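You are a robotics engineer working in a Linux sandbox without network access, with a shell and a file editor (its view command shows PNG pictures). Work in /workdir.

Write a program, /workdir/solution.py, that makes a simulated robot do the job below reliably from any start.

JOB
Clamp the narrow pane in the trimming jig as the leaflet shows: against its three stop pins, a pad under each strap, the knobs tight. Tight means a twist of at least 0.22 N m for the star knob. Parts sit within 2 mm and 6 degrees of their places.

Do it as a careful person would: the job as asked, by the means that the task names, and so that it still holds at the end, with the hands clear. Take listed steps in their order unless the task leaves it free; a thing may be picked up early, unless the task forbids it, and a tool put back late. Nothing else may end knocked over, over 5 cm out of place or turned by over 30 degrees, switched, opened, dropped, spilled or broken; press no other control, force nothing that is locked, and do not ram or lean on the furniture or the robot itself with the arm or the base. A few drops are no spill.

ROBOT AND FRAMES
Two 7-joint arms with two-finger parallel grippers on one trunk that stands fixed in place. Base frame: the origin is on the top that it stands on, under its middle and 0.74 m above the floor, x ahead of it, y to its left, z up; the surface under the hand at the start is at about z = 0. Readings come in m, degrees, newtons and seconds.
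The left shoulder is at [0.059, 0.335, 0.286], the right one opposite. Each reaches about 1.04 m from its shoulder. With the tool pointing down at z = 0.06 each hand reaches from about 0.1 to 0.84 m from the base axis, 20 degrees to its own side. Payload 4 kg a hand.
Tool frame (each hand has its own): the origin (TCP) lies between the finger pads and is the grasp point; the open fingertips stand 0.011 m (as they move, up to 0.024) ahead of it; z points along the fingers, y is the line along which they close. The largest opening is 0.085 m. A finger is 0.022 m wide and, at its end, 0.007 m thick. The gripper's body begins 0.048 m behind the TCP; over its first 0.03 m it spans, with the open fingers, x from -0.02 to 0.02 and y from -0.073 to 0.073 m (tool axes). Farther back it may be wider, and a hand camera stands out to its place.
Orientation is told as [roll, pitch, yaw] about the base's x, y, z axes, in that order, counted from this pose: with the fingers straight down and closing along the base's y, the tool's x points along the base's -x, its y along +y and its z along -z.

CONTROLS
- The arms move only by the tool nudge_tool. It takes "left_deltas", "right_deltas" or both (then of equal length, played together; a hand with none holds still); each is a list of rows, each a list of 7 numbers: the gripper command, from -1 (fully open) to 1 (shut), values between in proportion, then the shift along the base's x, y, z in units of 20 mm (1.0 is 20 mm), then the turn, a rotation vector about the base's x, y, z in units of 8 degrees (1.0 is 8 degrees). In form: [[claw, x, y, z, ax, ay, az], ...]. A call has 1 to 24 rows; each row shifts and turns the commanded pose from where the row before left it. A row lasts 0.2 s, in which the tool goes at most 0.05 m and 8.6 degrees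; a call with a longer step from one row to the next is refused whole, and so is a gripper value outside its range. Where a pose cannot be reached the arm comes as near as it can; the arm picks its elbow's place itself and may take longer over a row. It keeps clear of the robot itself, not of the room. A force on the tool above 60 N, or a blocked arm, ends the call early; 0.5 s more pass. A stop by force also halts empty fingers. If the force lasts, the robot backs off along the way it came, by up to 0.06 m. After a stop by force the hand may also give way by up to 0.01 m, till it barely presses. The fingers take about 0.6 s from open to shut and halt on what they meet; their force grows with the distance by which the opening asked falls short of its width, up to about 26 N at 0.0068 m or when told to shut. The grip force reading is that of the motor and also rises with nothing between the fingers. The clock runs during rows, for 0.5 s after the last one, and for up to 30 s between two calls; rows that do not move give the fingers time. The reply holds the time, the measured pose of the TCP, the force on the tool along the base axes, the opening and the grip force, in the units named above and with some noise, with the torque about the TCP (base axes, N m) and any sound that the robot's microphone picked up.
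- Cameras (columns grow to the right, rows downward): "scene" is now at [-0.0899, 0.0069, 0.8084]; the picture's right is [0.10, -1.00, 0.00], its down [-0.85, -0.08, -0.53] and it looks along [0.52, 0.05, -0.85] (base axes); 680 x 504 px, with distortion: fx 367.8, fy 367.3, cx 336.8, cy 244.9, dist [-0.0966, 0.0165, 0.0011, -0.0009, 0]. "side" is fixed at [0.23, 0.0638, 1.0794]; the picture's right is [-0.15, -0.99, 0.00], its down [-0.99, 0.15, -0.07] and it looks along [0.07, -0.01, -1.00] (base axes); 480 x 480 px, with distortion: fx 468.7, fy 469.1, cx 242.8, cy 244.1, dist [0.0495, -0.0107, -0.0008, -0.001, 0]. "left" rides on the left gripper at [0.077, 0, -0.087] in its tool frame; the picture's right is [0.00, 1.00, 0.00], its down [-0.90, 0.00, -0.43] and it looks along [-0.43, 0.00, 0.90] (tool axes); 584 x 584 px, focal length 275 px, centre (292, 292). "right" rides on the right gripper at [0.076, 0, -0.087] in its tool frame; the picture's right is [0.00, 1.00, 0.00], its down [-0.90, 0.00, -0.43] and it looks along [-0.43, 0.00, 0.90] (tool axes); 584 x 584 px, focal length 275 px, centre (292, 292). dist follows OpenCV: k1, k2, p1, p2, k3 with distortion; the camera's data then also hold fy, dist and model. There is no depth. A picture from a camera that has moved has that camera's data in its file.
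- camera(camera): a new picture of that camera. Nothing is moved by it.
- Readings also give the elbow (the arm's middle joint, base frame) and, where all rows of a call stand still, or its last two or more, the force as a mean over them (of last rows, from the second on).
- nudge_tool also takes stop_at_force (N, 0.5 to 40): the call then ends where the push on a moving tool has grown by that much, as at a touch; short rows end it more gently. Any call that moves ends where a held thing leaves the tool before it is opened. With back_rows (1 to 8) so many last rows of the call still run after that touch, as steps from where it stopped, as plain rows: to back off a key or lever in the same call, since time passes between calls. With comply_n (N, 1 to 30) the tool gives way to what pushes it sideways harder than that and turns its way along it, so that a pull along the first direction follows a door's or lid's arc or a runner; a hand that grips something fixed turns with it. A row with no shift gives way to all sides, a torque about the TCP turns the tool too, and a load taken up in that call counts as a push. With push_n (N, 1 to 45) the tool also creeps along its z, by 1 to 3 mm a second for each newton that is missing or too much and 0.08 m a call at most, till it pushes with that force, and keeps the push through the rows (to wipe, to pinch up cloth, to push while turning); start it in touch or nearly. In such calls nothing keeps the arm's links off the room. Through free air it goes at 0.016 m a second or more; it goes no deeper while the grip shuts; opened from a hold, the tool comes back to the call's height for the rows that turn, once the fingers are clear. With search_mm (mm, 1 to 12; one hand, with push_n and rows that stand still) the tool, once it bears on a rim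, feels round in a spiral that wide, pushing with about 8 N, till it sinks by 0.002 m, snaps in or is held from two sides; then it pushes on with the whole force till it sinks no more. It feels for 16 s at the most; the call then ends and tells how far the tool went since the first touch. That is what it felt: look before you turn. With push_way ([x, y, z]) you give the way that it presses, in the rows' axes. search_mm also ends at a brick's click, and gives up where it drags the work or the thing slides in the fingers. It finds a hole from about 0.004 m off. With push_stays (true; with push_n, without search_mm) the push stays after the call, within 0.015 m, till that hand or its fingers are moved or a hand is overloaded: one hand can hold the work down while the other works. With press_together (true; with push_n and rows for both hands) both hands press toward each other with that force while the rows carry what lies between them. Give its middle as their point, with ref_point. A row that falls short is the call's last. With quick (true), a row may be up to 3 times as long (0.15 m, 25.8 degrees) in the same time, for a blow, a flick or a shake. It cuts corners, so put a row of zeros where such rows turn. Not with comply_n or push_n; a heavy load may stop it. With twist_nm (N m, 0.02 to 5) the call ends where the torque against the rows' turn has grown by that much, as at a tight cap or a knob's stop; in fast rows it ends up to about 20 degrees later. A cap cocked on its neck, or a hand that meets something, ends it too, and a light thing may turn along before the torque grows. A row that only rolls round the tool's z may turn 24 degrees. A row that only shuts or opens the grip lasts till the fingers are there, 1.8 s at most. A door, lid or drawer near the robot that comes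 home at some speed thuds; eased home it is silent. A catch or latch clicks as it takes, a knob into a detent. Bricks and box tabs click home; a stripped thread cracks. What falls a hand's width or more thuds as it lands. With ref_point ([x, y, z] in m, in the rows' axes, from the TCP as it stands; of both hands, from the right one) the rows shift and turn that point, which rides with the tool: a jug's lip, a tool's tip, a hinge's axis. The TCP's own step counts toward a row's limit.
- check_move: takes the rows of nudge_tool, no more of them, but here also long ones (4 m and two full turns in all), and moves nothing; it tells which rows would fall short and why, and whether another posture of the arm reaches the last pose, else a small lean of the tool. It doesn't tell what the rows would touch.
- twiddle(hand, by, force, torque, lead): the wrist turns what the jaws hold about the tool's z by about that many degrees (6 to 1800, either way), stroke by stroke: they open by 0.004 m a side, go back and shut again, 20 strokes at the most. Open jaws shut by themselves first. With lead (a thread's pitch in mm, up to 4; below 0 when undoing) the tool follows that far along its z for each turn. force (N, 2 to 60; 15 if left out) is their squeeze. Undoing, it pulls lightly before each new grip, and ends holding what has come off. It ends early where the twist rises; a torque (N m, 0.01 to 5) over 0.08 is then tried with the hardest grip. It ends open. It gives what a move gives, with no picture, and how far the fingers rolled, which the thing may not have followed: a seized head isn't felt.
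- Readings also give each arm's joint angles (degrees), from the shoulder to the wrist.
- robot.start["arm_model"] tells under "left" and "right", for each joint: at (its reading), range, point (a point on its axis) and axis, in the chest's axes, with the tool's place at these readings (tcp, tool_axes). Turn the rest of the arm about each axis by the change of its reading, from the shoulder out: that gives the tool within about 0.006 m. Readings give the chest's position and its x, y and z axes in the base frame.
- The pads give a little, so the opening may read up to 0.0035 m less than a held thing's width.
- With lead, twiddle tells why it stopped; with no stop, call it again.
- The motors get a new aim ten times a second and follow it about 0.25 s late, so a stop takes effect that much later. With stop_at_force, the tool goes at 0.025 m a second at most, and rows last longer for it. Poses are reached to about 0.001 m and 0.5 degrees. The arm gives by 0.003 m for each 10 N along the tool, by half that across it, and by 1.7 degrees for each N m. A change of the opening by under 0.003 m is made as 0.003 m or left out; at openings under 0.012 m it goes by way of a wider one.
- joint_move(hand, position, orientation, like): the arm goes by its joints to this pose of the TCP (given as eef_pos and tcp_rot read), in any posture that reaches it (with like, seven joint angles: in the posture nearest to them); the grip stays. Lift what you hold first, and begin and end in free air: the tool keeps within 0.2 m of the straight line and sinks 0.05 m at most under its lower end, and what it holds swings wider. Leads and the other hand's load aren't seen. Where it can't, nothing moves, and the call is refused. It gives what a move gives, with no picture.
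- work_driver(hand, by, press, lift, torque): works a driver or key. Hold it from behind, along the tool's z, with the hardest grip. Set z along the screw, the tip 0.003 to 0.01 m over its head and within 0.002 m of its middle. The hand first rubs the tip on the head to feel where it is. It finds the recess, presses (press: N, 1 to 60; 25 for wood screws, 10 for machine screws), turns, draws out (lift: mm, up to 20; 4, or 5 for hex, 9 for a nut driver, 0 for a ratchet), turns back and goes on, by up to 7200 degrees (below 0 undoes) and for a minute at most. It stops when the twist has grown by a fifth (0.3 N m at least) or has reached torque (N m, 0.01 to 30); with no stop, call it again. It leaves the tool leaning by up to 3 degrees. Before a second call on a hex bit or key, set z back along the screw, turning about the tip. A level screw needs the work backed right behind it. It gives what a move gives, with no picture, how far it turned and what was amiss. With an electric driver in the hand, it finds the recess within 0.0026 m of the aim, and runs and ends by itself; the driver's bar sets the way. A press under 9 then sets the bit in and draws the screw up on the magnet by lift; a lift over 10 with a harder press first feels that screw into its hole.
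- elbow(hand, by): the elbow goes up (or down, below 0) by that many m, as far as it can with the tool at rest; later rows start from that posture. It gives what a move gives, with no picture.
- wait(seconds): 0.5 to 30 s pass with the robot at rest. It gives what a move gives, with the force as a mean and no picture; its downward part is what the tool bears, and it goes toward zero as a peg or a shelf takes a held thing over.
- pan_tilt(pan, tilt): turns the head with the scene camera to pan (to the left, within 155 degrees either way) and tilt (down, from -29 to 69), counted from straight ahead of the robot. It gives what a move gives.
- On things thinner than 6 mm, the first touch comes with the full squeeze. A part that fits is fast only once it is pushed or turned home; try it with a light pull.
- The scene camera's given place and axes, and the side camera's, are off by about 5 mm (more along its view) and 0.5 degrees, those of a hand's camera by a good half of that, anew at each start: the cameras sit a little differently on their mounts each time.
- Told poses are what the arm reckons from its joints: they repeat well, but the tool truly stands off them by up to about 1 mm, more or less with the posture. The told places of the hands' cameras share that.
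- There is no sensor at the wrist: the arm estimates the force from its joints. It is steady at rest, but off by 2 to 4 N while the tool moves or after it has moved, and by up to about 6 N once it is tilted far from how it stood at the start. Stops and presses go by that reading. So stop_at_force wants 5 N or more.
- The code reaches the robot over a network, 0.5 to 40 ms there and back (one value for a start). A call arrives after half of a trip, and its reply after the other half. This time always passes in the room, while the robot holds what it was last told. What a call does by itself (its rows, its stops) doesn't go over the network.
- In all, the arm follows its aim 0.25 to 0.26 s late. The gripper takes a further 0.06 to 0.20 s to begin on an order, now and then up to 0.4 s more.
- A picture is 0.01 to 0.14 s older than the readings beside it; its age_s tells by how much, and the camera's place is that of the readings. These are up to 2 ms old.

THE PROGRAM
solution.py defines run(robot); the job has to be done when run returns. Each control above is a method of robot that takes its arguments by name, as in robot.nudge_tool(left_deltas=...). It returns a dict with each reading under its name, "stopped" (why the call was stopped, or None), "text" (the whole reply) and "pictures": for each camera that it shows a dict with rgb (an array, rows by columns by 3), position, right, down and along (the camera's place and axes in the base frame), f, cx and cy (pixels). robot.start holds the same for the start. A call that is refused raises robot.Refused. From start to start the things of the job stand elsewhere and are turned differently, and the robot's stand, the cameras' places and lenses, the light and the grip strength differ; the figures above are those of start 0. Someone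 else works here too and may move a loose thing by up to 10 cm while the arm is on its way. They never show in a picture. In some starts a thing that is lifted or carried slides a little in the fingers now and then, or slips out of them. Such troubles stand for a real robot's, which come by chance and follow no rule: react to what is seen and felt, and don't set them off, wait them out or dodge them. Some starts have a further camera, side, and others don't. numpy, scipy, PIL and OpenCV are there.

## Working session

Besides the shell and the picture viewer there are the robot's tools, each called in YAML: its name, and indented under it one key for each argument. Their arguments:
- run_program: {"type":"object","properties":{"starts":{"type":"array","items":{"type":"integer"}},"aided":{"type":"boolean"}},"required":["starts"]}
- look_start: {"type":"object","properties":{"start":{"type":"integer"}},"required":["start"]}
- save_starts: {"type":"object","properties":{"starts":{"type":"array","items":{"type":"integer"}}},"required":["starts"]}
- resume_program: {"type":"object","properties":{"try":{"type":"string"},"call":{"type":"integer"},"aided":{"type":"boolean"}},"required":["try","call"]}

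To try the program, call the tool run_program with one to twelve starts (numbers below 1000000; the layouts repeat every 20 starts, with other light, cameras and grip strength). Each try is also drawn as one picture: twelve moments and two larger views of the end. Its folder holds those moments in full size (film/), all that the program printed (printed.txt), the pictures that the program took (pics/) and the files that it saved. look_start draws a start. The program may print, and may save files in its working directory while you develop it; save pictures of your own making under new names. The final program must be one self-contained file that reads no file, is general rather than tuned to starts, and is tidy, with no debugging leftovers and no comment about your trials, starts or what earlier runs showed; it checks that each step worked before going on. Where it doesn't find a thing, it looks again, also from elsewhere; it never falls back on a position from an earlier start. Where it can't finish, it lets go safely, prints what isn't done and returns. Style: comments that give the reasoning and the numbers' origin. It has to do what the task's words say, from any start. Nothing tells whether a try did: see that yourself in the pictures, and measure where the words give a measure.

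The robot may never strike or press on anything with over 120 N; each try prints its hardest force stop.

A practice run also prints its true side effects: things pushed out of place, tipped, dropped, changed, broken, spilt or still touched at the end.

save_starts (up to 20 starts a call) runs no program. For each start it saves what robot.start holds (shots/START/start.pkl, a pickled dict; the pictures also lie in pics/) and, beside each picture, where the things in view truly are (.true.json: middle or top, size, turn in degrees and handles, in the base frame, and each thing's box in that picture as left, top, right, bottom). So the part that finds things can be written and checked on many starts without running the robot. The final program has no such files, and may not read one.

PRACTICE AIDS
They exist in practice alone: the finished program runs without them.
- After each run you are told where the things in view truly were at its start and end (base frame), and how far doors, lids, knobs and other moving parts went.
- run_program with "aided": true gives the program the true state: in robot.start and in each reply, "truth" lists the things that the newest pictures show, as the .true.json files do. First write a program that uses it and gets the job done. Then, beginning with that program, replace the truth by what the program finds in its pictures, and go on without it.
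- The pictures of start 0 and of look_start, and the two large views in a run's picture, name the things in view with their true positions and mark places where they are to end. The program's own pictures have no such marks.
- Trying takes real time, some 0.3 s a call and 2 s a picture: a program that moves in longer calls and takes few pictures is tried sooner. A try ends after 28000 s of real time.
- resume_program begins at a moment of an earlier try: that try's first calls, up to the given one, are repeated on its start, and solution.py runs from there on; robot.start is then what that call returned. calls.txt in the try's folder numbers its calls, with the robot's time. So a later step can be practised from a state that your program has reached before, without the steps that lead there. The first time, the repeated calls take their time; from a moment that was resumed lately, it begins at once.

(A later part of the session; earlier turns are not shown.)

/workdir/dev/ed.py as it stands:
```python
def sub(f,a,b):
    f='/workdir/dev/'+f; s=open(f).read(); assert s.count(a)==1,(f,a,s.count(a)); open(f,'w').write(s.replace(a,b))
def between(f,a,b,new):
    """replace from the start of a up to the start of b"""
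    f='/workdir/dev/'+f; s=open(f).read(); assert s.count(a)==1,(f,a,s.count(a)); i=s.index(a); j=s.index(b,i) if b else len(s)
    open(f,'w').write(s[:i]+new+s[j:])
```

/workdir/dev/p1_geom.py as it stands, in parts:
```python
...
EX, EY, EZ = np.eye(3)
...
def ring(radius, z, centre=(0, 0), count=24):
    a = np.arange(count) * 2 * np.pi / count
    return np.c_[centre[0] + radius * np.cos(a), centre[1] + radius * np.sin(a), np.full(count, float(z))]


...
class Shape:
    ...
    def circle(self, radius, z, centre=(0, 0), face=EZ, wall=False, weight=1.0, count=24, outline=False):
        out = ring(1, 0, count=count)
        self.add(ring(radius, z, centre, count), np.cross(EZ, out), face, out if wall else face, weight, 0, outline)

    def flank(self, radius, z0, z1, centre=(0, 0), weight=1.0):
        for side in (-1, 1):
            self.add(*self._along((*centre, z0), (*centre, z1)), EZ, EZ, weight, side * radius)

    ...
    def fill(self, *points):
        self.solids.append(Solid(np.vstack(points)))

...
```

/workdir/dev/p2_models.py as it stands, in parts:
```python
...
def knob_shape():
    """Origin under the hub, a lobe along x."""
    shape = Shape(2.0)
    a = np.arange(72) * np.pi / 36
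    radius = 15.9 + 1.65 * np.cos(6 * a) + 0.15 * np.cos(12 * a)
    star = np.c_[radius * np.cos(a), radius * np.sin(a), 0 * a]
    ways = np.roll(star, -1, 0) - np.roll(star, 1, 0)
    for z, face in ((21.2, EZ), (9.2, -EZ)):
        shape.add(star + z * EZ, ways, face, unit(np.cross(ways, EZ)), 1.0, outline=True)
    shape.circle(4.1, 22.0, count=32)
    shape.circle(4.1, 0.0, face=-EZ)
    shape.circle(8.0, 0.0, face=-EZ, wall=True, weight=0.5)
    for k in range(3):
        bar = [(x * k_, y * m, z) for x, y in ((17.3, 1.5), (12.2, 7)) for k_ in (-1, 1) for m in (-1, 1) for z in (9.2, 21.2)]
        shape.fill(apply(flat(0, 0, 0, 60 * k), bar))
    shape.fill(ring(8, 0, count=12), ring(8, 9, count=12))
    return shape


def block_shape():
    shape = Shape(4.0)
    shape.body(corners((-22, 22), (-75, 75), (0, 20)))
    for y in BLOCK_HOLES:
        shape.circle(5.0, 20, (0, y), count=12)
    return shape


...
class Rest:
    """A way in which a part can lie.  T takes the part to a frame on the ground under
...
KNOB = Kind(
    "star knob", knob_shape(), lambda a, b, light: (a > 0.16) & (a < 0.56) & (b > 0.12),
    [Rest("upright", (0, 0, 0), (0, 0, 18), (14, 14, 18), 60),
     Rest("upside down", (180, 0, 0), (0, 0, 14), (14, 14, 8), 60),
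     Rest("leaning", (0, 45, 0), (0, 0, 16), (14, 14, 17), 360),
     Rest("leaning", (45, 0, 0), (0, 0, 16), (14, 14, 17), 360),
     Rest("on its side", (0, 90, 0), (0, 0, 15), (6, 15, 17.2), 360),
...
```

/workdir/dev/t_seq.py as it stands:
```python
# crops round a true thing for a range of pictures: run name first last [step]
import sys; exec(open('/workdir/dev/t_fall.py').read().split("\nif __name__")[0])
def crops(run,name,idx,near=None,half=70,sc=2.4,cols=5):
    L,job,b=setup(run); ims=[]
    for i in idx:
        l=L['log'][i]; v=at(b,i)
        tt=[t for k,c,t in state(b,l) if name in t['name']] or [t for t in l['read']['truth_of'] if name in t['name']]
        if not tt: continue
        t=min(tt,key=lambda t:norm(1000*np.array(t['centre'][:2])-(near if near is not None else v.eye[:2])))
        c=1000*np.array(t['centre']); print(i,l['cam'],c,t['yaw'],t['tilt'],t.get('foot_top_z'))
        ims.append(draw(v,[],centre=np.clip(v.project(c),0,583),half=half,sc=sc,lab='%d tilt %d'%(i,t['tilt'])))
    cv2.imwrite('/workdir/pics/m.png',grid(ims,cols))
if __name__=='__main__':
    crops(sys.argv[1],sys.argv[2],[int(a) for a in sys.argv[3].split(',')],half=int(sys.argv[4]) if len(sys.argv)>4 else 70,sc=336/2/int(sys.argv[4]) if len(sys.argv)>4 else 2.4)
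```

```bash
cd /workdir && grep -n "Trouble\|DROP\|^== \|   pick\|   put" runs/012_start1001/dev.txt | head -150
```

```text
1:== end stop pin t=0
43:== end stop pin t=100
44:   pick stop pin upright [282. 275.  24.] right lean 0 cost 0.0 spare 12 None
64:   put stop pin in end stop pin [305. 134.  49.] lean 0 cost 0.6 spare 12
65:DROP lift stop pin [286. 277. 100.]
66:Trouble: DROPPED stop pin.
67:== end stop pin t=150
71:== end stop pin t=155
72:   pick stop pin upright [285. 278.  24.] right lean 0 cost 0.0 spare 12 None
80:Trouble: the stop pin slipped out of the right hand.
81:== end stop pin t=171
85:== end stop pin t=176
86:   pick stop pin upright [285. 278.  24.] right lean 0 cost 0.0 spare 12 None
97:   put stop pin in end stop pin [305. 134.  49.] lean 0 cost 0.5 spare 12
112:== left stop pin t=208
113:   pick stop pin upright [422. 266.  24.] right lean 0 cost 1.2 spare 12 None
125:   put stop pin in left stop pin [269. 100.  49.] lean 0 cost 0.8 spare 12
126:DROP lift stop pin [423. 266. 100.]
127:Trouble: DROPPED stop pin.
128:== left stop pin t=228
133:== left stop pin t=232
134:   pick stop pin on its side [453. 292.   9.] left lean 60 cost 8.3 spare 12 None
153:   put stop pin in left stop pin [282.  93.  53.] lean 30 cost 5.3 spare 12
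170:== right stop pin t=304
171:   pick stop pin upright [466. 204.  24.] left lean 0 cost 0.2 spare 12 None
183:   put stop pin in right stop pin [269.   0.  49.] lean 0 cost 0.6 spare 12
185:Trouble: the stop pin slipped out of the left hand.
186:== right stop pin t=324
192:== right stop pin t=328
193:   pick stop pin upright [362. 103.  44.] left lean 15 cost 3.5 spare 5 None
197:   pick stop pin on its side [361. 108.  29.] left lean 0 cost 1.2 spare 12 None
208:   put stop pin on the bench [ 333. -130.   26.] lean 0 cost 0.3 spare 12
214:== right stop pin t=426
215:   pick stop pin on its side [ 342. -128.    9.] left lean 45 cost 5.3 spare 12 None
227:   put stop pin in right stop pin [260. -15.  47.] lean 45 cost 9.4 spare 12
246:== pane t=482
247:   pick pane upright [ 98. 165.   7.] right lean 0 cost 0.0 spare 12 None
268:   put pane in pane [305.  50.  43.] lean 0 cost 0.5 spare 12
270:DROP way pane [211. 103.  95.]
271:Trouble: DROPPED pane.
272:== pane t=526
279:== pane t=531
280:   pick pane upright [206. 107.   7.] right lean 0 cost 1.4 spare 8 None
284:   pick pane upright [212. 104.  24.] right lean 8 cost 1.2 spare 12 None
295:   put pane on the bench [ 462. -392.   24.] lean 10 cost 1.7 spare 12
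302:== pane t=594
303:   pick pane upright [ 459. -389.    7.] right lean 0 cost 0.0 spare 12 None
314:   put pane in pane [305.  50.  43.] lean 0 cost 0.6 spare 12
336:== left pad t=642
337:   pick pad upright [ 132. -185.   11.] left lean 0 cost 0.3 spare 12 None
363:   put pad on the bench [ 340. -130.   27.] lean 0 cost 0.3 spare 12
368:== left pad t=709
369:   pick pad upright [ 340. -130.   11.] left lean 0 cost 0.0 spare 12 None
380:   put pad in left pad [305.  95.  57.] lean 0 cost 3.0 spare 5
382:DROP tumble pad [328. -54. 126.]
383:Trouble: DROPPED pad.
384:== left pad t=730
392:== right stop pin t=734
399:== left pad t=747
400:   pick pad upright [292.  -3.  46.] left lean 16 cost 1.8 spare 12 None
416:   put pad on the bench [ 345. -125.   32.] lean 30 cost 3.2 spare 12
421:== left pad t=783
422:   pick pad upright [ 340. -132.   11.] left lean 0 cost 0.2 spare 12 None
437:   put pad on the bench [ 340. -130.   27.] lean 0 cost 0.2 spare 12
441:== left pad t=817
442:   pick pad upright [ 340. -130.   11.] left lean 0 cost 0.0 spare 12 None
453:   put pad on the bench [ 341. -130.   28.] lean 0 cost 0.0 spare 12
457:== left pad t=848
458:   pick pad upright [ 340. -131.   11.] left lean 0 cost 0.0 spare 12 None
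469:   put pad on the bench [ 340. -130.   28.] lean 0 cost 0.0 spare 12
473:== left pad t=878
474:   pick pad upright [ 340. -131.   11.] left lean 0 cost 0.0 spare 12 None
485:   put pad in left pad [305.  95.  57.] lean 0 cost 3.0 spare 5
506:== right pad t=913
507:   pick pad upright [137.  49.  11.] right lean 30 cost 4.6 spare 12 None
527:   put pad in right pad [309.   5.  57.] lean 30 cost 4.6 spare 12
539:   put pad in right pad [311.   5.  55.] lean 34 cost 5.5 spare 12
552:Trouble: the right arm fell short of [310.   2.  50.].
553:== right pad t=977
554:Trouble: the right arm fell short of [311.   4. 154.].
555:== right pad t=981
564:== right pad t=984
565:   pick pad upright [306.   4.  39.] right lean 0 cost 1.1 spare 12 None
576:   put pad in right pad [305.   5.  56.] lean 0 cost 0.3 spare 12
597:== left strap t=1019
598:   pick strap upright [ 387. -185.   10.] right lean 0 cost 0.3 spare 12 None
610:   put strap in left strap [345.  95.  67.] lean 0 cost 0.5 spare 12
612:DROP tumble strap [376. -88. 126.]
613:Trouble: DROPPED strap.
614:== left strap t=1047
615:Trouble: the right arm fell short of [374. -75. 161.].
616:== left strap t=1049
617:Trouble: the right arm fell short of [374. -75. 162.].
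618:== left strap t=1051
619:Trouble: the right arm fell short of [375. -74. 162.].
620:== left strap t=1054
626:== left strap t=1058
627:   pick strap upright [ 269. -158.   10.] left lean 0 cost 0.0 spare 12 None
647:   put strap in left strap [346.  95.  66.] lean 0 cost 0.7 spare 12
669:== right strap t=1126
670:   pick strap upright [ 332. -103.   10.] left lean 0 cost 1.8 spare 5 None
682:   put strap in right strap [346.   5.  67.] lean 0 cost 0.2 spare 12
684:DROP tumble strap [342. -44. 142.]
685:Trouble: DROPPED strap.
686:== right strap t=1148
697:== right strap t=1152
698:   pick strap on its side [ 331. -115.   20.] left lean 0 cost 0.0 spare 12 None
702:Trouble: the part is no longer where it was.
703:== right strap t=1159
709:== right strap t=1190
734:   pick strap on its side [ 331. -115.   20.] left lean 18 cost 2.7 spare 12 None
738:   pick strap on its side [ 331. -115.   20.] left lean 0 cost 0.0 spare 12 None
742:Trouble: the part is no longer where it was.
743:== right strap t=1274
749:== right strap t=1303
774:   pick strap on its side [ 331. -115.   20.] left lean 0 cost 0.0 spare 12 None
778:Trouble: the part is no longer where it was.
779:== right strap t=1370
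785:== right strap t=1387
810:   pick strap on its side [ 331. -115.   20.] left lean 0 cost 0.0 spare 12 None
814:Trouble: the part is no longer where it was.
815:== right strap t=1453
821:== right strap t=1467
846:   pick strap on its side [ 331. -115.   21.] left lean 17 cost 2.6 spare 12 None
850:   pick strap on its side [ 331. -115.   20.] left lean 0 cost 0.0 spare 12 None
854:Trouble: the part is no longer where it was.
855:== right strap t=1549
861:== right strap t=1579
886:   pick strap on its side [ 331. -115.   20.] left lean 0 cost 0.0 spare 12 None
890:Trouble: the part is no longer where it was.
891:== right strap t=1648
897:== right strap t=1666
902:   pick strap on its side [ 331. -115.   20.] left lean 0 cost 0.0 spare 12 None
907:Trouble: the part is no longer where it was.
908:== right strap t=1682
914:== right strap t=1700
919:   pick strap on its side [ 331. -115.   20.] left lean 0 cost 0.0 spare 12 None
924:Trouble: the part is no longer where it was.
```

```bash
cd /workdir && for s in 1001 1008 1016; do echo "#### $s"; grep -n -B7 "fell short" runs/012_start$s/dev.txt | cut -c1-220 | head -70; done
```

```text
#### 1001
545-      [pic 101 call 493]
546-      load 0 0 0 [0.   0.08 0.68] [-0.  -0.   0.1] 0.9
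547-      load 0 15 0 [0.  0.1 0.8] [-0.  -0.   0.1] 0.9
548-      load 10 15 24 [ 0.03 -0.03 -0.48] [ 0.  -3.7  0.2] 0.93
549-      jig [-0.22  0.   -0.04] -0.05 0.63
550-      lowered [-0.02  0.4   2.5 ] [-1.3 -0.5 12.9] False
551-      settled [-0.02  0.26  2.48] [-0.6  0.9 13.1]
552:Trouble: the right arm fell short of [310.   2.  50.].
553-== right pad t=977
554:Trouble: the right arm fell short of [311.   4. 154.].
--
608-      load 0 15 0 [ 0.   -0.07 -0.34] [-0.   0.   0.1] 0.88
609-      load 10 15 24 [-0.11 -0.08 -0.18] [-0.   0.2  0.1] 0.89
610-   put strap in left strap [345.  95.  67.] lean 0 cost 0.5 spare 12
611-      hop right [376. -88.  95.] 0 [ 18.  32. -28. 113.  22.  41. 121.] off 1.0 1043.0
612-DROP tumble strap [376. -88. 126.]
613-Trouble: DROPPED strap.
614-== left strap t=1047
615:Trouble: the right arm fell short of [374. -75. 161.].
616-== left strap t=1049
617:Trouble: the right arm fell short of [374. -75. 162.].
618-== left strap t=1051
619:Trouble: the right arm fell short of [375. -74. 162.].
#### 1008
844-      things: pin block [353.  69.  19.] 0.67/0.68; star knob UPSIDE DOWN [ 349. -186.   28.] 0.37/0.79
845-   pick star knob upside down [ 349. -186.   28.] left lean 0 cost -2.6 spare 12 [ 27.71638598 -11.48050297   0.        ]
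846-      hop left [ 352. -188.  146.] 0 [ 51.  48. -20.  66.  15.  69.  19.] off 1.0 1722.5
847-      [pic 148 call 776]
848-      things: pin block [353.  69.  19.] 0.67/0.68; star knob UPSIDE DOWN ASKEW [ 351. -189.   31.] 0.38/0.72
849-      pressed [-0.  -0.1 -2.1] [ 1.1 -0.6 -0.6]
850-      dragged [ 26.9 -12.3  -2.4] [-4.   0.3  5.8]
851:Trouble: the left arm fell short of [ 380. -202.  134.].
#### 1016
428-   pick strap upright [ 375. -142.   10.] left lean 0 cost -13.9 spare 12 [ 11.48050297 -27.71638598   0.        ]
429-      hop left [384. -51. 126.] 15 [ 40.  35. -26. 101.  39.  47. -49.] off 1.0 787.0
430-      hop left [ 376. -145.  116.] 0 [ 46.  47. -20.  74.  17.  62.  22.] off 1.0 791.4
431-      [pic 76 call 379]
432-      things: star knob [ 397. -409.   18.] 0.89/0.76; pin block [406. 270.  19.] 0.49/0.85; star knob [ 335. -248.   18.] 0.88/0.80; strap [ 375. -142.   10.] 0.74/0.93
433-      pressed [-0.1 -0.3  0.1] [0.  0.3 4.2]
434-      dragged [ 11.6 -27.7   0.2] [-0.5  4.2  8.6]
435:Trouble: the left arm fell short of [ 388. -172.  134.].
```

```bash
cd /workdir && sed -n 416,486p runs/012_start1001/dev.txt | cut -c1-200; sed -n 527,556p runs/012_start1001/dev.txt | cut -c1-200; sed -n 697,703p runs/012_start1001/dev.txt | cut -c1-250; head -5 runs/012_start1001/calls.txt; sed -n 490,504p runs/012_start1001/calls.txt | cut -c1-300
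```

```text
   put pad on the bench [ 345. -125.   32.] lean 30 cost 3.2 spare 12
      hop left [ 345. -125.   91.] 30 [ 29.  47. -20.  89. -20.  48. 105.] off 1.0 773.3
      stopped: stopped in row 4 (left hand): the force on the tool changed by as much as was asked; the commanded pose now lies on the row's line, as far along as th
      [pic 75 call 378]
      things: pin block [354. 321.  19.] 0.47/0.86; pad [137.  49.  11.] 0.95/0.83; star knob [ 307. -370.   18.] 0.94/0.88; star knob [ 170. -314.   18.] 0.88/0.89; pad [ 340. -132.   11.] 1.00/0.96;
== left pad t=783
   pick pad upright [ 340. -132.   11.] left lean 0 cost 0.2 spare 12 None
      hop left [ 333. -125.  108.] 0 [ 47.  43. -22.  84.  18.  56. 152.] off 1.0 788.8
      [pic 76 call 381]
      things: pin block [354. 321.  19.] 0.47/0.86; pad [137.  49.  11.] 0.95/0.83; star knob [ 307. -370.   18.] 0.94/0.88; star knob [ 170. -314.   18.] 0.88/0.89; pad [ 340. -131.   11.] 1.00/0.92;
      [pic 77 call 384]
      two views [-0.02  0.14  0.16] 0.9 [ 339.7 -131.1    0.2] 45.5 
      gripped 28.0 [-0.4  0.9  0.7]
      [pic 78 call 389]
      load 0 0 0 [0.   0.16 0.39] [-0.  0. -0.] 0.77
      load 0 15 0 [0.   0.16 0.39] [-0.  0. -0.] 0.77
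      load 10 15 24 [ 0.65  0.2  -0.22] [-0.   0.9  0. ] 0.93
      [pic 79 call 391]
      load 0 0 0 [-0.    0.19  0.41] [-0.  0. -0.] 0.73
      load 0 0 0 [-0.    0.19  0.41] [-0.  0.  0.] 0.73
      load 0 0 0 [ 0.65  0.22 -0.26] [0.  0.9 0. ] 0.88
   put pad on the bench [ 340. -130.   27.] lean 0 cost 0.2 spare 12
      hop left [ 340. -130.   86.] 0 [ 47.  46. -21.  84.  18.  54. 108.] off 0.0 807.8
      [pic 80 call 399]
      things: pin block [354. 321.  19.] 0.47/0.86; pad [137.  49.  11.] 0.95/0.83; star knob [ 307. -370.   18.] 0.94/0.88; star knob [ 170. -314.   18.] 0.88/0.89; pad [ 340. -130.   11.] 1.00/0.91;
== left pad t=817
   pick pad upright [ 340. -130.   11.] left lean 0 cost 0.0 spare 12 None
      hop left [ 331. -130.  108.] 0 [ 47.  43. -22.  84.  18.  56. 107.] off 1.0 821.0
      [pic 81 call 402]
      things: pin block [354. 321.  19.] 0.47/0.86; pad [137.  49.  11.] 0.95/0.83; star knob [ 307. -370.   18.] 0.94/0.88; star knob [ 170. -314.   18.] 0.88/0.89; pad [ 340. -130.   11.] 1.00/0.90;
      [pic 82 call 405]
      two views [-0.07 -0.05  0.3 ] 0.88 [ 340.2 -130.     0.3] 89.8 
      gripped 28.0 [-1.5 -0.3 -0.1]
      [pic 83 call 412]
      load 0 0 0 [0.   0.07 0.44] [-0.   0.  -0.1] 0.66
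      load 0 15 0 [0.   0.07 0.58] [-0.   0.  -0.2] 0.65
      load 10 15 24 [ 1.19  0.01 -5.61] [ -0.  -23.   -0.1] 0.65
   put pad on the bench [ 341. -130.   28.] lean 0 cost 0.0 spare 12
      hop left [ 341. -130.   87.] 0 [ 47.  46. -21.  83.  18.  54. 107.] off 1.0 838.9
      [pic 84 call 420]
      things: pin block [354. 321.  19.] 0.47/0.86; pad [137.  49.  11.] 0.95/0.83; star knob [ 307. -370.   18.] 0.94/0.88; star knob [ 170. -314.   18.] 0.88/0.89; pad [ 340. -131.   11.] 1.00/0.88;
== left pad t=848
   pick pad upright [ 340. -131.   11.] left lean 0 cost 0.0 spare 12 None
      hop left [ 331. -131.  108.] 0 [ 47.  43. -21.  84.  18.  56. 107.] off 2.0 851.9
      [pic 85 call 423]
      things: pin block [354. 321.  19.] 0.47/0.86; pad [137.  49.  11.] 0.95/0.83; star knob [ 307. -370.   18.] 0.94/0.88; star knob [ 170. -314.   18.] 0.88/0.89; pad [ 340. -130.   11.] 1.00/0.90;
      [pic 86 call 426]
      two views [-0.07  0.01  0.22] 0.9 [ 340.2 -130.3    0.2] 89.9 
      gripped 28.0 [-0.8  0.2  1. ]
      [pic 87 call 431]
      load 0 0 0 [0.   0.07 0.32] [-0.   0.  -0.1] 0.75
      load 0 15 0 [0.   0.07 0.35] [-0.   0.  -0.1] 0.75
      load 10 15 24 [ 1.68 -0.05 -6.93] [ -0.  -25.5  -0. ] 0.66
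   put pad on the bench [ 340. -130.   28.] lean 0 cost 0.0 spare 12
      hop left [ 340. -130.   87.] 0 [ 47.  46. -21.  84.  18.  54. 107.] off 1.0 867.6
      [pic 88 call 439]
      things: pin block [354. 321.  19.] 0.47/0.86; pad [137.  49.  11.] 0.95/0.83; star knob [ 307. -370.   18.] 0.94/0.88; star knob [ 170. -314.   18.] 0.88/0.89; pad [ 340. -131.   11.] 1.00/0.92;
== left pad t=878
   pick pad upright [ 340. -131.   11.] left lean 0 cost 0.0 spare 12 None
      hop left [ 340. -131.  108.] 0 [ 47.  44. -21.  83.  17.  57. 108.] off 1.0 880.5
      [pic 89 call 442]
      things: pin block [354. 321.  19.] 0.47/0.86; pad [137.  49.  11.] 0.95/0.83; star knob [ 307. -370.   18.] 0.94/0.88; star knob [ 170. -314.   18.] 0.88/0.89; pad [ 340. -130.   11.] 1.00/0.90;
      [pic 90 call 445]
      two views [-0.03  0.22  0.17] 0.86 [ 339.9 -130.2    0.2] 90.2 
      gripped 28.0 [-0.6  0.   0.7]
      [pic 91 call 450]
      load 0 0 0 [0.   0.08 0.2 ] [-0.   0.  -0.1] 0.69
      load 0 15 0 [0.   0.08 0.2 ] [-0.   0.  -0.1] 0.69
      load 10 15 24 [0.32 0.07 0.11] [ 0.   1.6 -0.2] 0.82
   put pad in left pad [305.  95.  57.] lean 0 cost 3.0 spare 5
      hop left [320.   0. 124.] 0 [ 32.  31. -28. 107.  19.  47.  65.] off 1.0 897.5
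   put pad in right pad [309.   5.  57.] lean 30 cost 4.6 spare 12
      hop right [225.  28. 102.] 29 [ 40.  45. -21.  92.  -3.  68. 142.] off 1.0 954.4
      hop right [309.   5. 115.] 30 [ 28.  45. -21.  88.  -6.  71. 138.] off 1.0 955.7
      [pic 98 call 486]
      load 0 0 0 [-0.   -0.02 -0.17] [-0.  -0.  -0.1] 0.75
      load 0 15 0 [ 0.   -0.03 -0.28] [-0. -0. -0.] 0.75
      load 10 15 24 [-0.85  0.14  1.08] [ 0.  -4.5  0. ] 0.94
      [pic 99 call 488]
      load 0 0 0 [-0.    0.   -0.14] [-0.  -0.  -0.2] 0.76
      load 0 0 0 [-0.   -0.   -0.15] [-0.  -0.  -0.2] 0.75
      load 0 0 0 [-0.85  0.16  1.1 ] [ 0.  -4.5  0. ] 0.94
      SLID 2
   put pad in right pad [311.   5.  55.] lean 34 cost 5.5 spare 12
      hop right [311.   5. 113.] 34 [ 27.  48. -20.  84.  -9.  75. 140.] off 1.0 960.4
      [pic 100 call 491]
      load 0 0 0 [0.   0.02 0.04] [-0. -0. -0.] 0.89
      load 0 15 0 [0.   0.03 0.15] [-0.  0. -0.] 0.89
      load 10 15 24 [-0.19 -0.03 -0.93] [ 0.  -7.3  0. ] 0.87
      [pic 101 call 493]
      load 0 0 0 [0.   0.08 0.68] [-0.  -0.   0.1] 0.9
      load 0 15 0 [0.  0.1 0.8] [-0.  -0.   0.1] 0.9
      load 10 15 24 [ 0.03 -0.03 -0.48] [ 0.  -3.7  0.2] 0.93
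      jig [-0.22  0.   -0.04] -0.05 0.63
      lowered [-0.02  0.4   2.5 ] [-1.3 -0.5 12.9] False
      settled [-0.02  0.26  2.48] [-0.6  0.9 13.1]
Trouble: the right arm fell short of [310.   2.  50.].
== right pad t=977
Trouble: the right arm fell short of [311.   4. 154.].
== right pad t=981
      [pic 102 call 510]
== right strap t=1152
   pick strap on its side [ 331. -115.   20.] left lean 0 cost 0.0 spare 12 None
      hop left [ 334. -117.  117.] 0 [ 46.  42. -22.  85.  17.  56. 143.] off 1.0 1157.8
      [pic 123 call 618]
      things: pin block [354. 321.  19.] 0.47/0.86; star knob [ 307. -370.   18.] 0.94/0.88; star knob [ 170. -313.   18.] 0.80/0.85
Trouble: the part is no longer where it was.
== right strap t=1159
1 1.4 s nudge_tool
2 2.3 s nudge_tool
3 4.5 s joint_move
4 6.8 s joint_move
5 8.6 s joint_move
490 961.4 s camera
491 965.1 s nudge_tool
492 965.1 s camera
493 967.0 s nudge_tool
494 968.0 s nudge_tool
495 968.9 s nudge_tool
496 969.9 s nudge_tool
497 970.8 s nudge_tool
498 971.7 s nudge_tool
499 972.5 s nudge_tool
500 973.4 s nudge_tool
501 974.4 s nudge_tool
502 975.3 s nudge_tool
503 976.6 s nudge_tool
504 978.2 s wait
```

```bash
cd /workdir && sed -n 378,392p runs/012_start1016/calls.txt | cut -c1-400; sed -n 430,445p runs/012_start1016/dev.txt | cut -c1-200; ls runs/012_start1016
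```

```text
378 792.3 s nudge_tool
379 792.3 s camera
380 805.5 s nudge_tool
381 809.1 s nudge_tool
382 810.0 s nudge_tool
383 812.8 s nudge_tool
384 815.3 s nudge_tool
385 816.8 s wait
386 818.1 s nudge_tool
387 819.4 s nudge_tool
388 819.5 s camera
389 839.0 s joint_move
390 840.0 s nudge_tool
391 840.0 s camera
392 861.5 s nudge_tool
      hop left [ 376. -145.  116.] 0 [ 46.  47. -20.  74.  17.  62.  22.] off 1.0 791.4
      [pic 76 call 379]
      things: star knob [ 397. -409.   18.] 0.89/0.76; pin block [406. 270.  19.] 0.49/0.85; star knob [ 335. -248.   18.] 0.88/0.80; strap [ 375. -142.   10.] 0.74/0.93
      pressed [-0.1 -0.3  0.1] [0.  0.3 4.2]
      dragged [ 11.6 -27.7   0.2] [-0.5  4.2  8.6]
Trouble: the left arm fell short of [ 388. -172.  134.].
== right strap t=815
      [pic 77 call 388]
      things: star knob [ 397. -409.   18.] 0.89/0.76; pin block [406. 270.  19.] 0.49/0.85; star knob [ 335. -247.   18.] 0.83/0.73; strap [ 386. -169.   10.] 0.96/0.88
      jig [-1.44 -0.11  0.08] 0.32 0.82
      judge left stop pin [-0.2  0.8 -0. ] 30.0 q0.86 off 0.44 
      judge right stop pin [ 0.1  0.1 -0. ] 30.0 q0.86 off 0.06 
      judge pane [-0.4  0.9 -0. ] 0.4 q0.80 off 0.13 
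      judge left pad [-0.5  0.3  0. ] -178.5 q0.89 off 0.31 
      judge right pad [-0.5  0.7  0. ] 179.4 q0.81 off 0.44 
== right strap t=819
calls.txt
dev.txt
film
film.png
log.pkl
pics
printed.txt
solution.py
```

```bash
cd /workdir && cat dev/t_dbg.py; python3 dev/t_seq.py 012_start1001 strap 121,122,123,130 130
```

```text
import sys; sys.argv=sys.argv[:1]+['none']+sys.argv[1:]; __name__='x'; exec(open('/workdir/dev/t_fall.py').read())
ims=[]
_bp=best_patches
def best_patches(view,mask,*a,**k):
    r=_bp(view,mask,*a,**k)
    if CUR[0]:
        im=np.ascontiguousarray((0.5*view.rgb[:,:,::-1]+120*mask[...,None]).clip(0,255).astype('u1'))
        for T,s in r:
            p=view.project(apply(T,[(-K.rests[0].half[0],-K.rests[0].half[1],K.rests[0].height),(-K.rests[0].half[0],K.rests[0].half[1],K.rests[0].height),(K.rests[0].half[0],K.rests[0].half[1],K.rests[0].height),(K.rests[0].half[0],-K.rests[0].half[1],K.rests[0].height)])).astype(np.int32)
            cv2.polylines(im,[p],True,(0,0,255)); cv2.putText(im,'%.2f'%s,tuple(p[0].tolist()),0,0.4,(0,255,255))
        ims.append(im)
    return r
_fp=find_parts; CUR=[0]
def find_parts(view,kind,*a):
    CUR[0]=kind is K; r=_fp(view,kind,*a)
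    if CUR[0]:
        for t in r: print('  ',t.rest.name,t.askew,t.middle.round(),'%.0f'%angle_between(t.T[:3,2],EZ),round(t.score,2),round(t.quality,2))
        ims.append(draw(view,[(kind.shape,t.T) for t in r],centre=(292,292),half=292,sc=1))
    return r
for a in sys.argv[2:]:
    run,i,k=a.split(':'); K={'pin':PIN,'pane':PANE,'pad':PAD,'strap':STRAP,'knob':KNOB}[k]
    L,job,b=setup(run); i=int(i); state(b,L['log'][i]); v=at(b,i); print(a); b.notice(v,K)
cv2.imwrite('/workdir/pics/m.png',grid(ims[0::2]+ims[1::2],len(ims)//2))
121 left [ 333. -103.   93.] -110.0 0 [0.087, 0.099]
122 left [ 331. -116.   11.] 101.0 90 [0.0, 0.022]
123 left [ 331. -116.   11.] 101.0 90 [0.0, 0.022]
130 left [ 331. -116.   11.] 101.0 90 [0.0, 0.022]
```

View /workdir/pics/m.png

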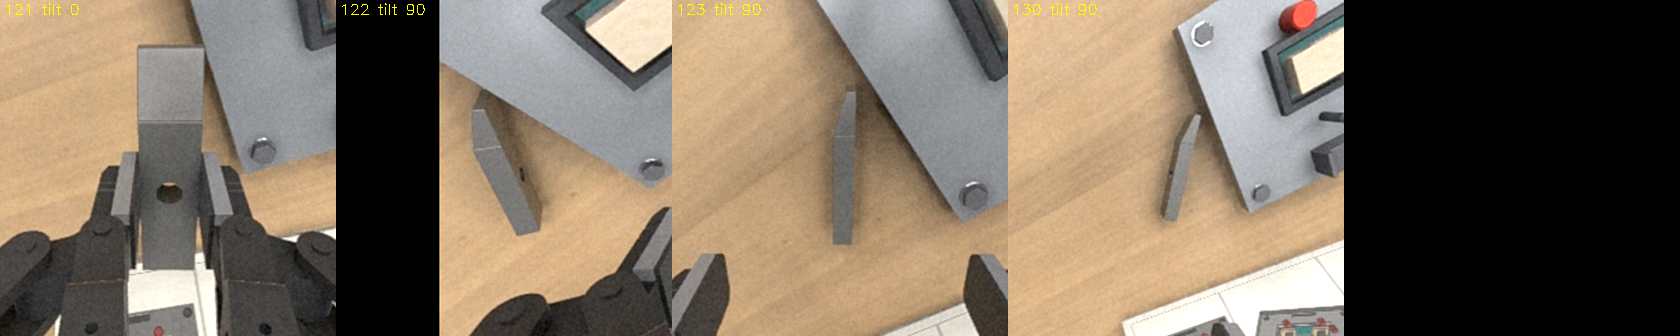

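```bash
cd /workdir && python3 dev/t_dbg.py 012_start1001:123:strap 012_start1001:122:strap 012_start1001:130:strap; sed -n 686,697p runs/012_start1001/dev.txt | cut -c1-260
```

```text
012_start1001:123:strap
   on its side False [ 331. -115.   20.] 90 0.6 0.62
      things: 
012_start1001:122:strap
   on its side False [ 331. -115.   20.] 90 0.58 0.87
      things: strap ON ITS SIDE [ 331. -115.   20.] 0.58/0.87
012_start1001:130:strap
   on its side False [ 330. -115.   20.] 90 0.6 0.79
      things: star knob [ 306. -369.   18.] 1.00/0.83; star knob [ 170. -313.   18.] 0.94/0.83; strap ON ITS SIDE [ 330. -115.   20.] 0.60/0.79
== right strap t=1148
      [pic 122 call 615]
      things: pin block [354. 321.  19.] 0.47/0.86; star knob [ 307. -370.   18.] 0.94/0.88; star knob [ 170. -313.   18.] 0.80/0.85; strap ON ITS SIDE [ 331. -115.   20.] 0.58/0.87
      jig [-0.14  0.36  0.17] 0.1 0.84
      judge end stop pin [-0.1 -0.  -0. ] -0.0 q0.96 off 0.04 
      judge left stop pin [-0.4 -0.3 -0. ] 150.0 q0.82 off 0.24 
      judge right stop pin [-0.4  0.3 -0. ] 60.0 q0.86 off 0.28 
      judge pane [-0.6 -0.8 -0. ] 179.9 q0.78 off 0.55 
      judge left pad [0.1 0.4 0. ] -179.7 q0.89 off 0.19 
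      judge right pad [-0.5  0.1  0. ] -0.6 q0.83 off 0.27 
      judge left strap [0.2 0.5 0. ] -0.6 q0.85 off 0.27 
== right strap t=1152
```

View /workdir/pics/m.png

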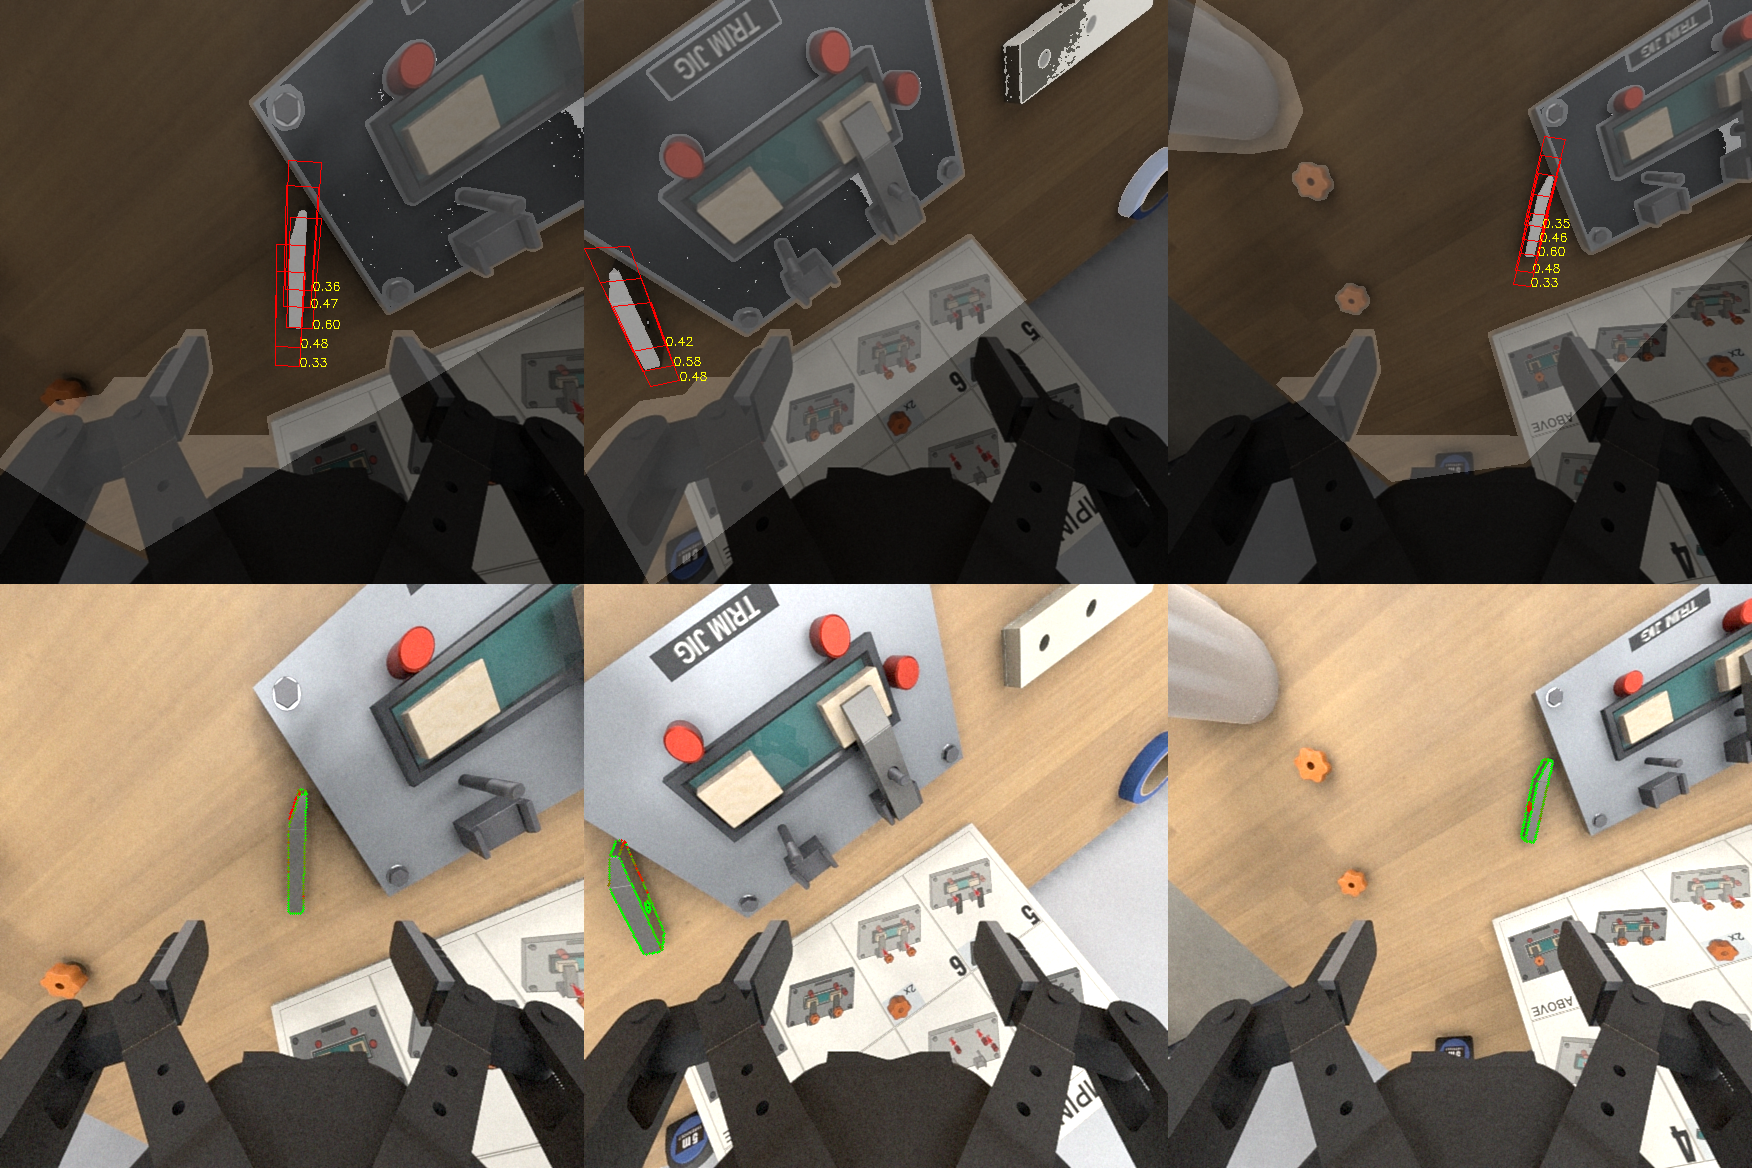

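```bash
cd /workdir && python3 - <<'E'
exec(open('/workdir/dev/ed.py').read())
sub('p2_models.py','''    shape.circle(8.0, 0.0, face=-EZ, wall=True, weight=0.5)
''','''    shape.circle(10.3, 0.0, face=-EZ, wall=True, count=32)  # the steel flange
''')
sub('p2_models.py','shape.fill(ring(8, 0, count=12), ring(8, 9, count=12))','shape.fill(ring(10.3, 0, count=12), ring(10, 9, count=12))')
sub('p2_models.py','''     Rest("leaning", (0, 45, 0), (0, 0, 16), (14, 14, 17), 360),
     Rest("leaning", (45, 0, 0), (0, 0, 16), (14, 14, 17), 360),''','''     Rest("leaning", (0, 53, 0), (0, 0, 16), (14, 14, 18), 360),
     Rest("leaning", (53, 0, 0), (0, 0, 16), (14, 14, 18), 360),''')
E
python3 dev/t_fall.py 012 "star knob" 2>&1 | cut -c1-220
```

```text
1000 99 star knob true [ 345. -217.   11.] tilt 0 | err [0.1 0.  0. ] tilt 0 upright  1.00/0.88 0.6s 
1000 100 star knob true [ 345. -217.   11.] tilt 0 | err [0.4 0.2 0. ] tilt 0 upright  1.00/0.92 0.5s 
1002 134 star knob true [ 484. -184.   15.] tilt 53 | err [1.8 1.3 1.3] tilt 52 leaning ASKEW 0.46/0.86 34.6s 
1002 135 star knob true [ 484. -184.   15.] tilt 53 | err [-0.5  1.1 -0.9] tilt 53 leaning ASKEW 0.81/0.83 27.5s 
1003 92 star knob true [ 452. -336.   11.] tilt 0 | NOT FOUND 4.2s 
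1003 93 star knob true [ 452. -336.   11.] tilt 0 | NOT FOUND 5.5s 
1003 109 star knob true [ 397. -270.   11.] tilt 180 | NOT FOUND 0.2s 
1003 110 star knob true [ 397. -270.   11.] tilt 180 | err [-1.5  1.6 -0. ] tilt 180 upside down  0.79/0.75 1.6s 
1007 98 star knob true [ 327. -277.   17.] tilt 90 | NOT FOUND 3.1s 
1007 99 star knob true [ 327. -277.   17.] tilt 90 | NOT FOUND 0.6s 
1008 113 star knob true [ 351. -188.   31.] tilt 180 | err [-0.8 -0.   0. ] tilt 180 upside down  0.44/0.80 29.2s 
1008 114 star knob true [ 351. -188.   31.] tilt 180 | NOT FOUND 15.8s 
1012 103 star knob true [ 401. -303.   11.] tilt 180 | NOT FOUND 0.2s 
1012 104 star knob true [ 401. -303.   11.] tilt 180 | NOT FOUND 0.2s 
```

View /workdir/pics/m.png

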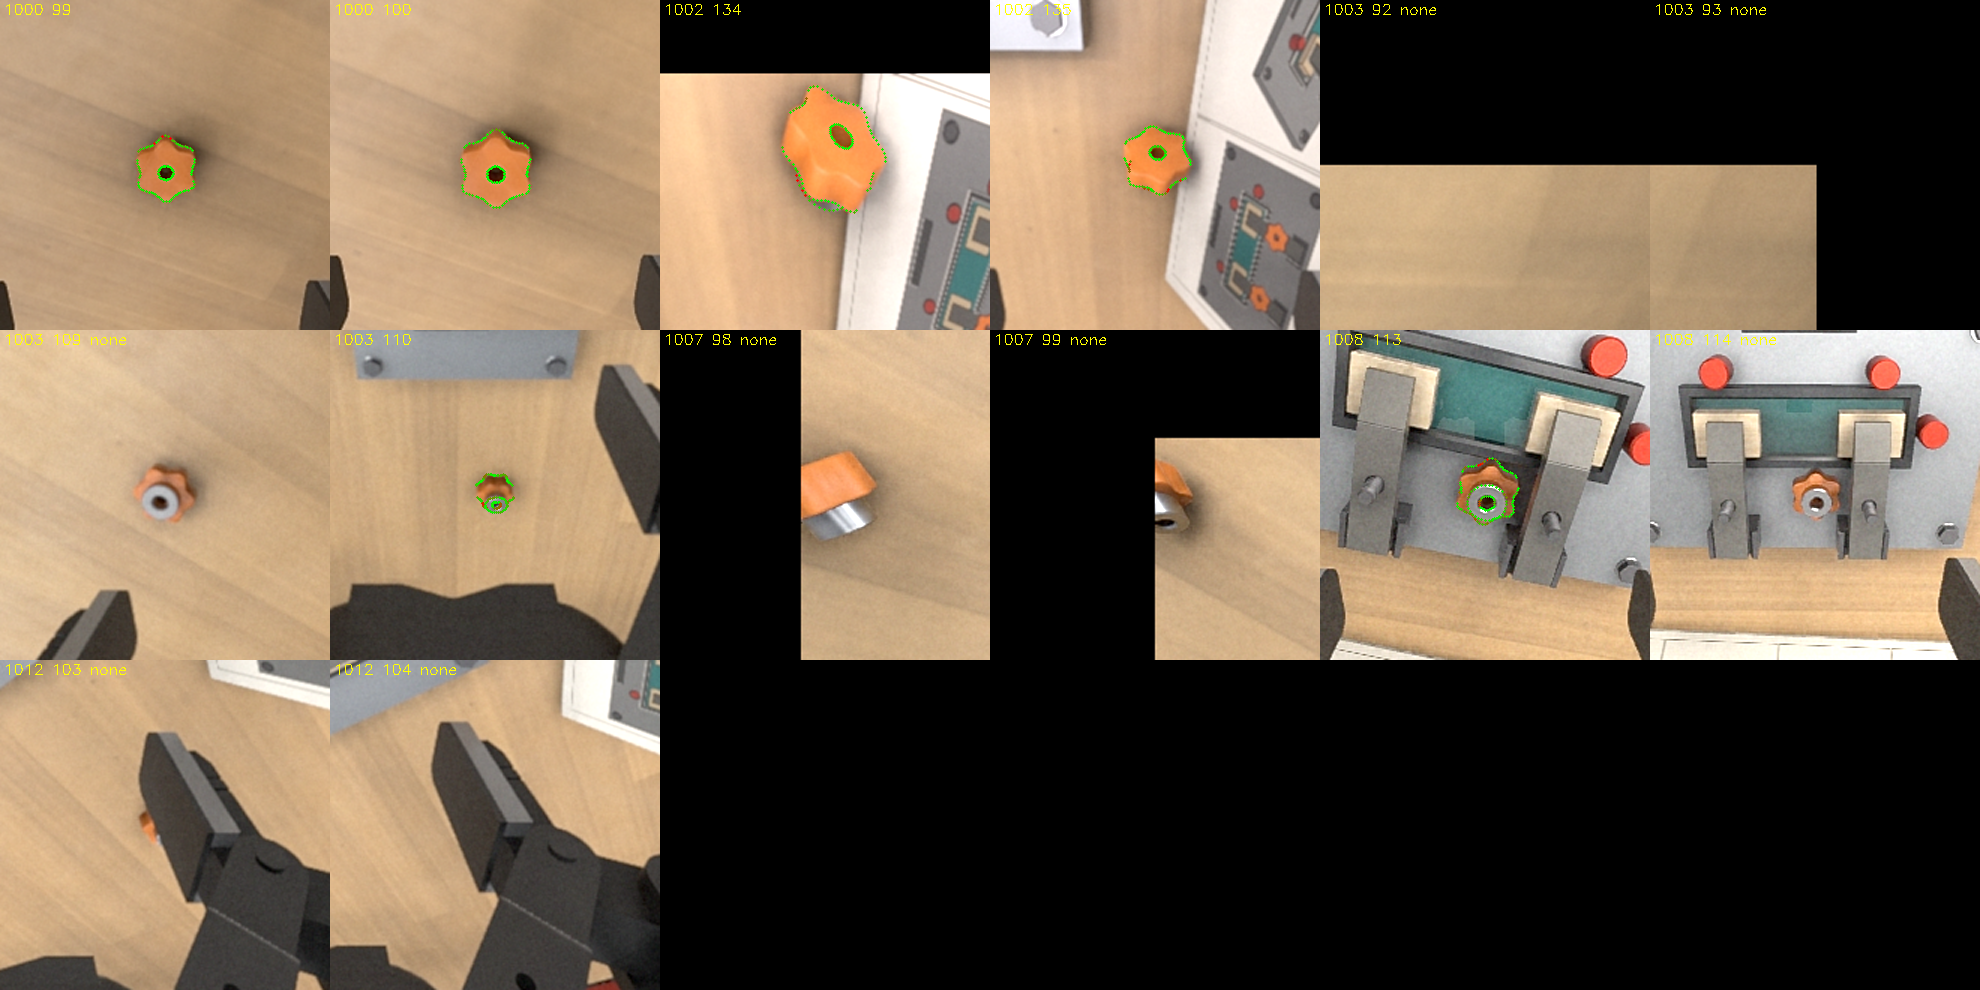

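```bash
cd /workdir && python3 - <<'E'
exec(open('/workdir/dev/ed.py').read())
sub('p2_models.py','''    shape.circle(10.3, 0.0, face=-EZ, wall=True, count=32)  # the steel flange
''','''    shape.circle(10.3, 0.0, face=-EZ, wall=True, count=32)
    shape.flank(10.3, 0, 9, weight=0.5)
''')
sub('p2_models.py','shape.fill(ring(10.3, 0, count=12), ring(10, 9, count=12))','shape.fill(ring(10.3, 0, count=12), ring(10.3, 9, count=12))')
sub('p2_models.py','''def block_shape():''','''def knob_tint(a, b, light):
    """Orange patches, filled out to take in the steel hub of a knob that lies upside down."""
    orange = ((a > 0.16) & (a < 0.56) & (b > 0.12)).astype(np.uint8)
    patches = cv2.morphologyEx(orange, cv2.MORPH_OPEN, np.ones((3, 3), np.uint8))
    for outline in cv2.findContours(patches, cv2.RETR_EXTERNAL, cv2.CHAIN_APPROX_SIMPLE)[0]:
        cv2.fillConvexPoly(orange, cv2.convexHull(outline), 1)
    return orange > 0


def block_shape():''')
sub('p2_models.py','lambda a, b, light: (a > 0.16) & (a < 0.56) & (b > 0.12),','knob_tint,')
E
grep -n "UPSIDE\|== .*knob" runs/012_start1003/dev.txt | cut -c1-200 | head -30; python3 dev/t_dbg.py 012_start1003:109:knob 012_start1003:111:knob 012_start1008:114:knob
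```

```text
508:== left star knob t=686
525:== left star knob t=715
529:== left star knob t=720
577:== left star knob t=772
604:== right star knob t=1042
625:== right star knob t=1078
633:== right star knob t=1088
640:== right star knob t=1095
644:== right star knob t=1105
655:== right star knob t=1117
659:== right star knob t=1128
670:== right star knob t=1140
674:== right star knob t=1150
685:== right star knob t=1164
689:== right star knob t=1174
693:      things: pin block [405. 270.  19.] 0.72/0.86; star knob UPSIDE DOWN [ 396. -269.    8.] 0.85/0.68
700:== right star knob t=1199
713:== right star knob t=1204
734:== right star knob t=1242
740:== right star knob t=1255
744:      things: pin block [405. 269.  19.] 0.46/0.93; star knob UPSIDE DOWN [ 396. -270.    8.] 0.71/0.74
751:== right star knob t=1285
755:== right star knob t=1290
766:== right star knob t=1304
770:== right star knob t=1314
774:      things: pin block [405. 269.  19.] 0.68/0.95; star knob UPSIDE DOWN [ 395. -270.    8.] 0.71/0.72
781:== right star knob t=1342
785:== right star knob t=1346
789:      things: pin block [405. 269.  19.] 0.67/0.93; star knob UPSIDE DOWN [ 395. -271.    8.] 0.71/0.71
796:== right star knob t=1370
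012_start1003:109:knob
      things: 
012_start1003:111:knob
   upside down False [ 397. -269.    8.] 180 0.94 0.7
      things: star knob UPSIDE DOWN [ 397. -269.    8.] 0.94/0.70
012_start1008:114:knob
   upright False [ 333. -189.   38.] 0 0.44 0.63
      things: pin block [354.  70.  19.] 0.59/0.96
```

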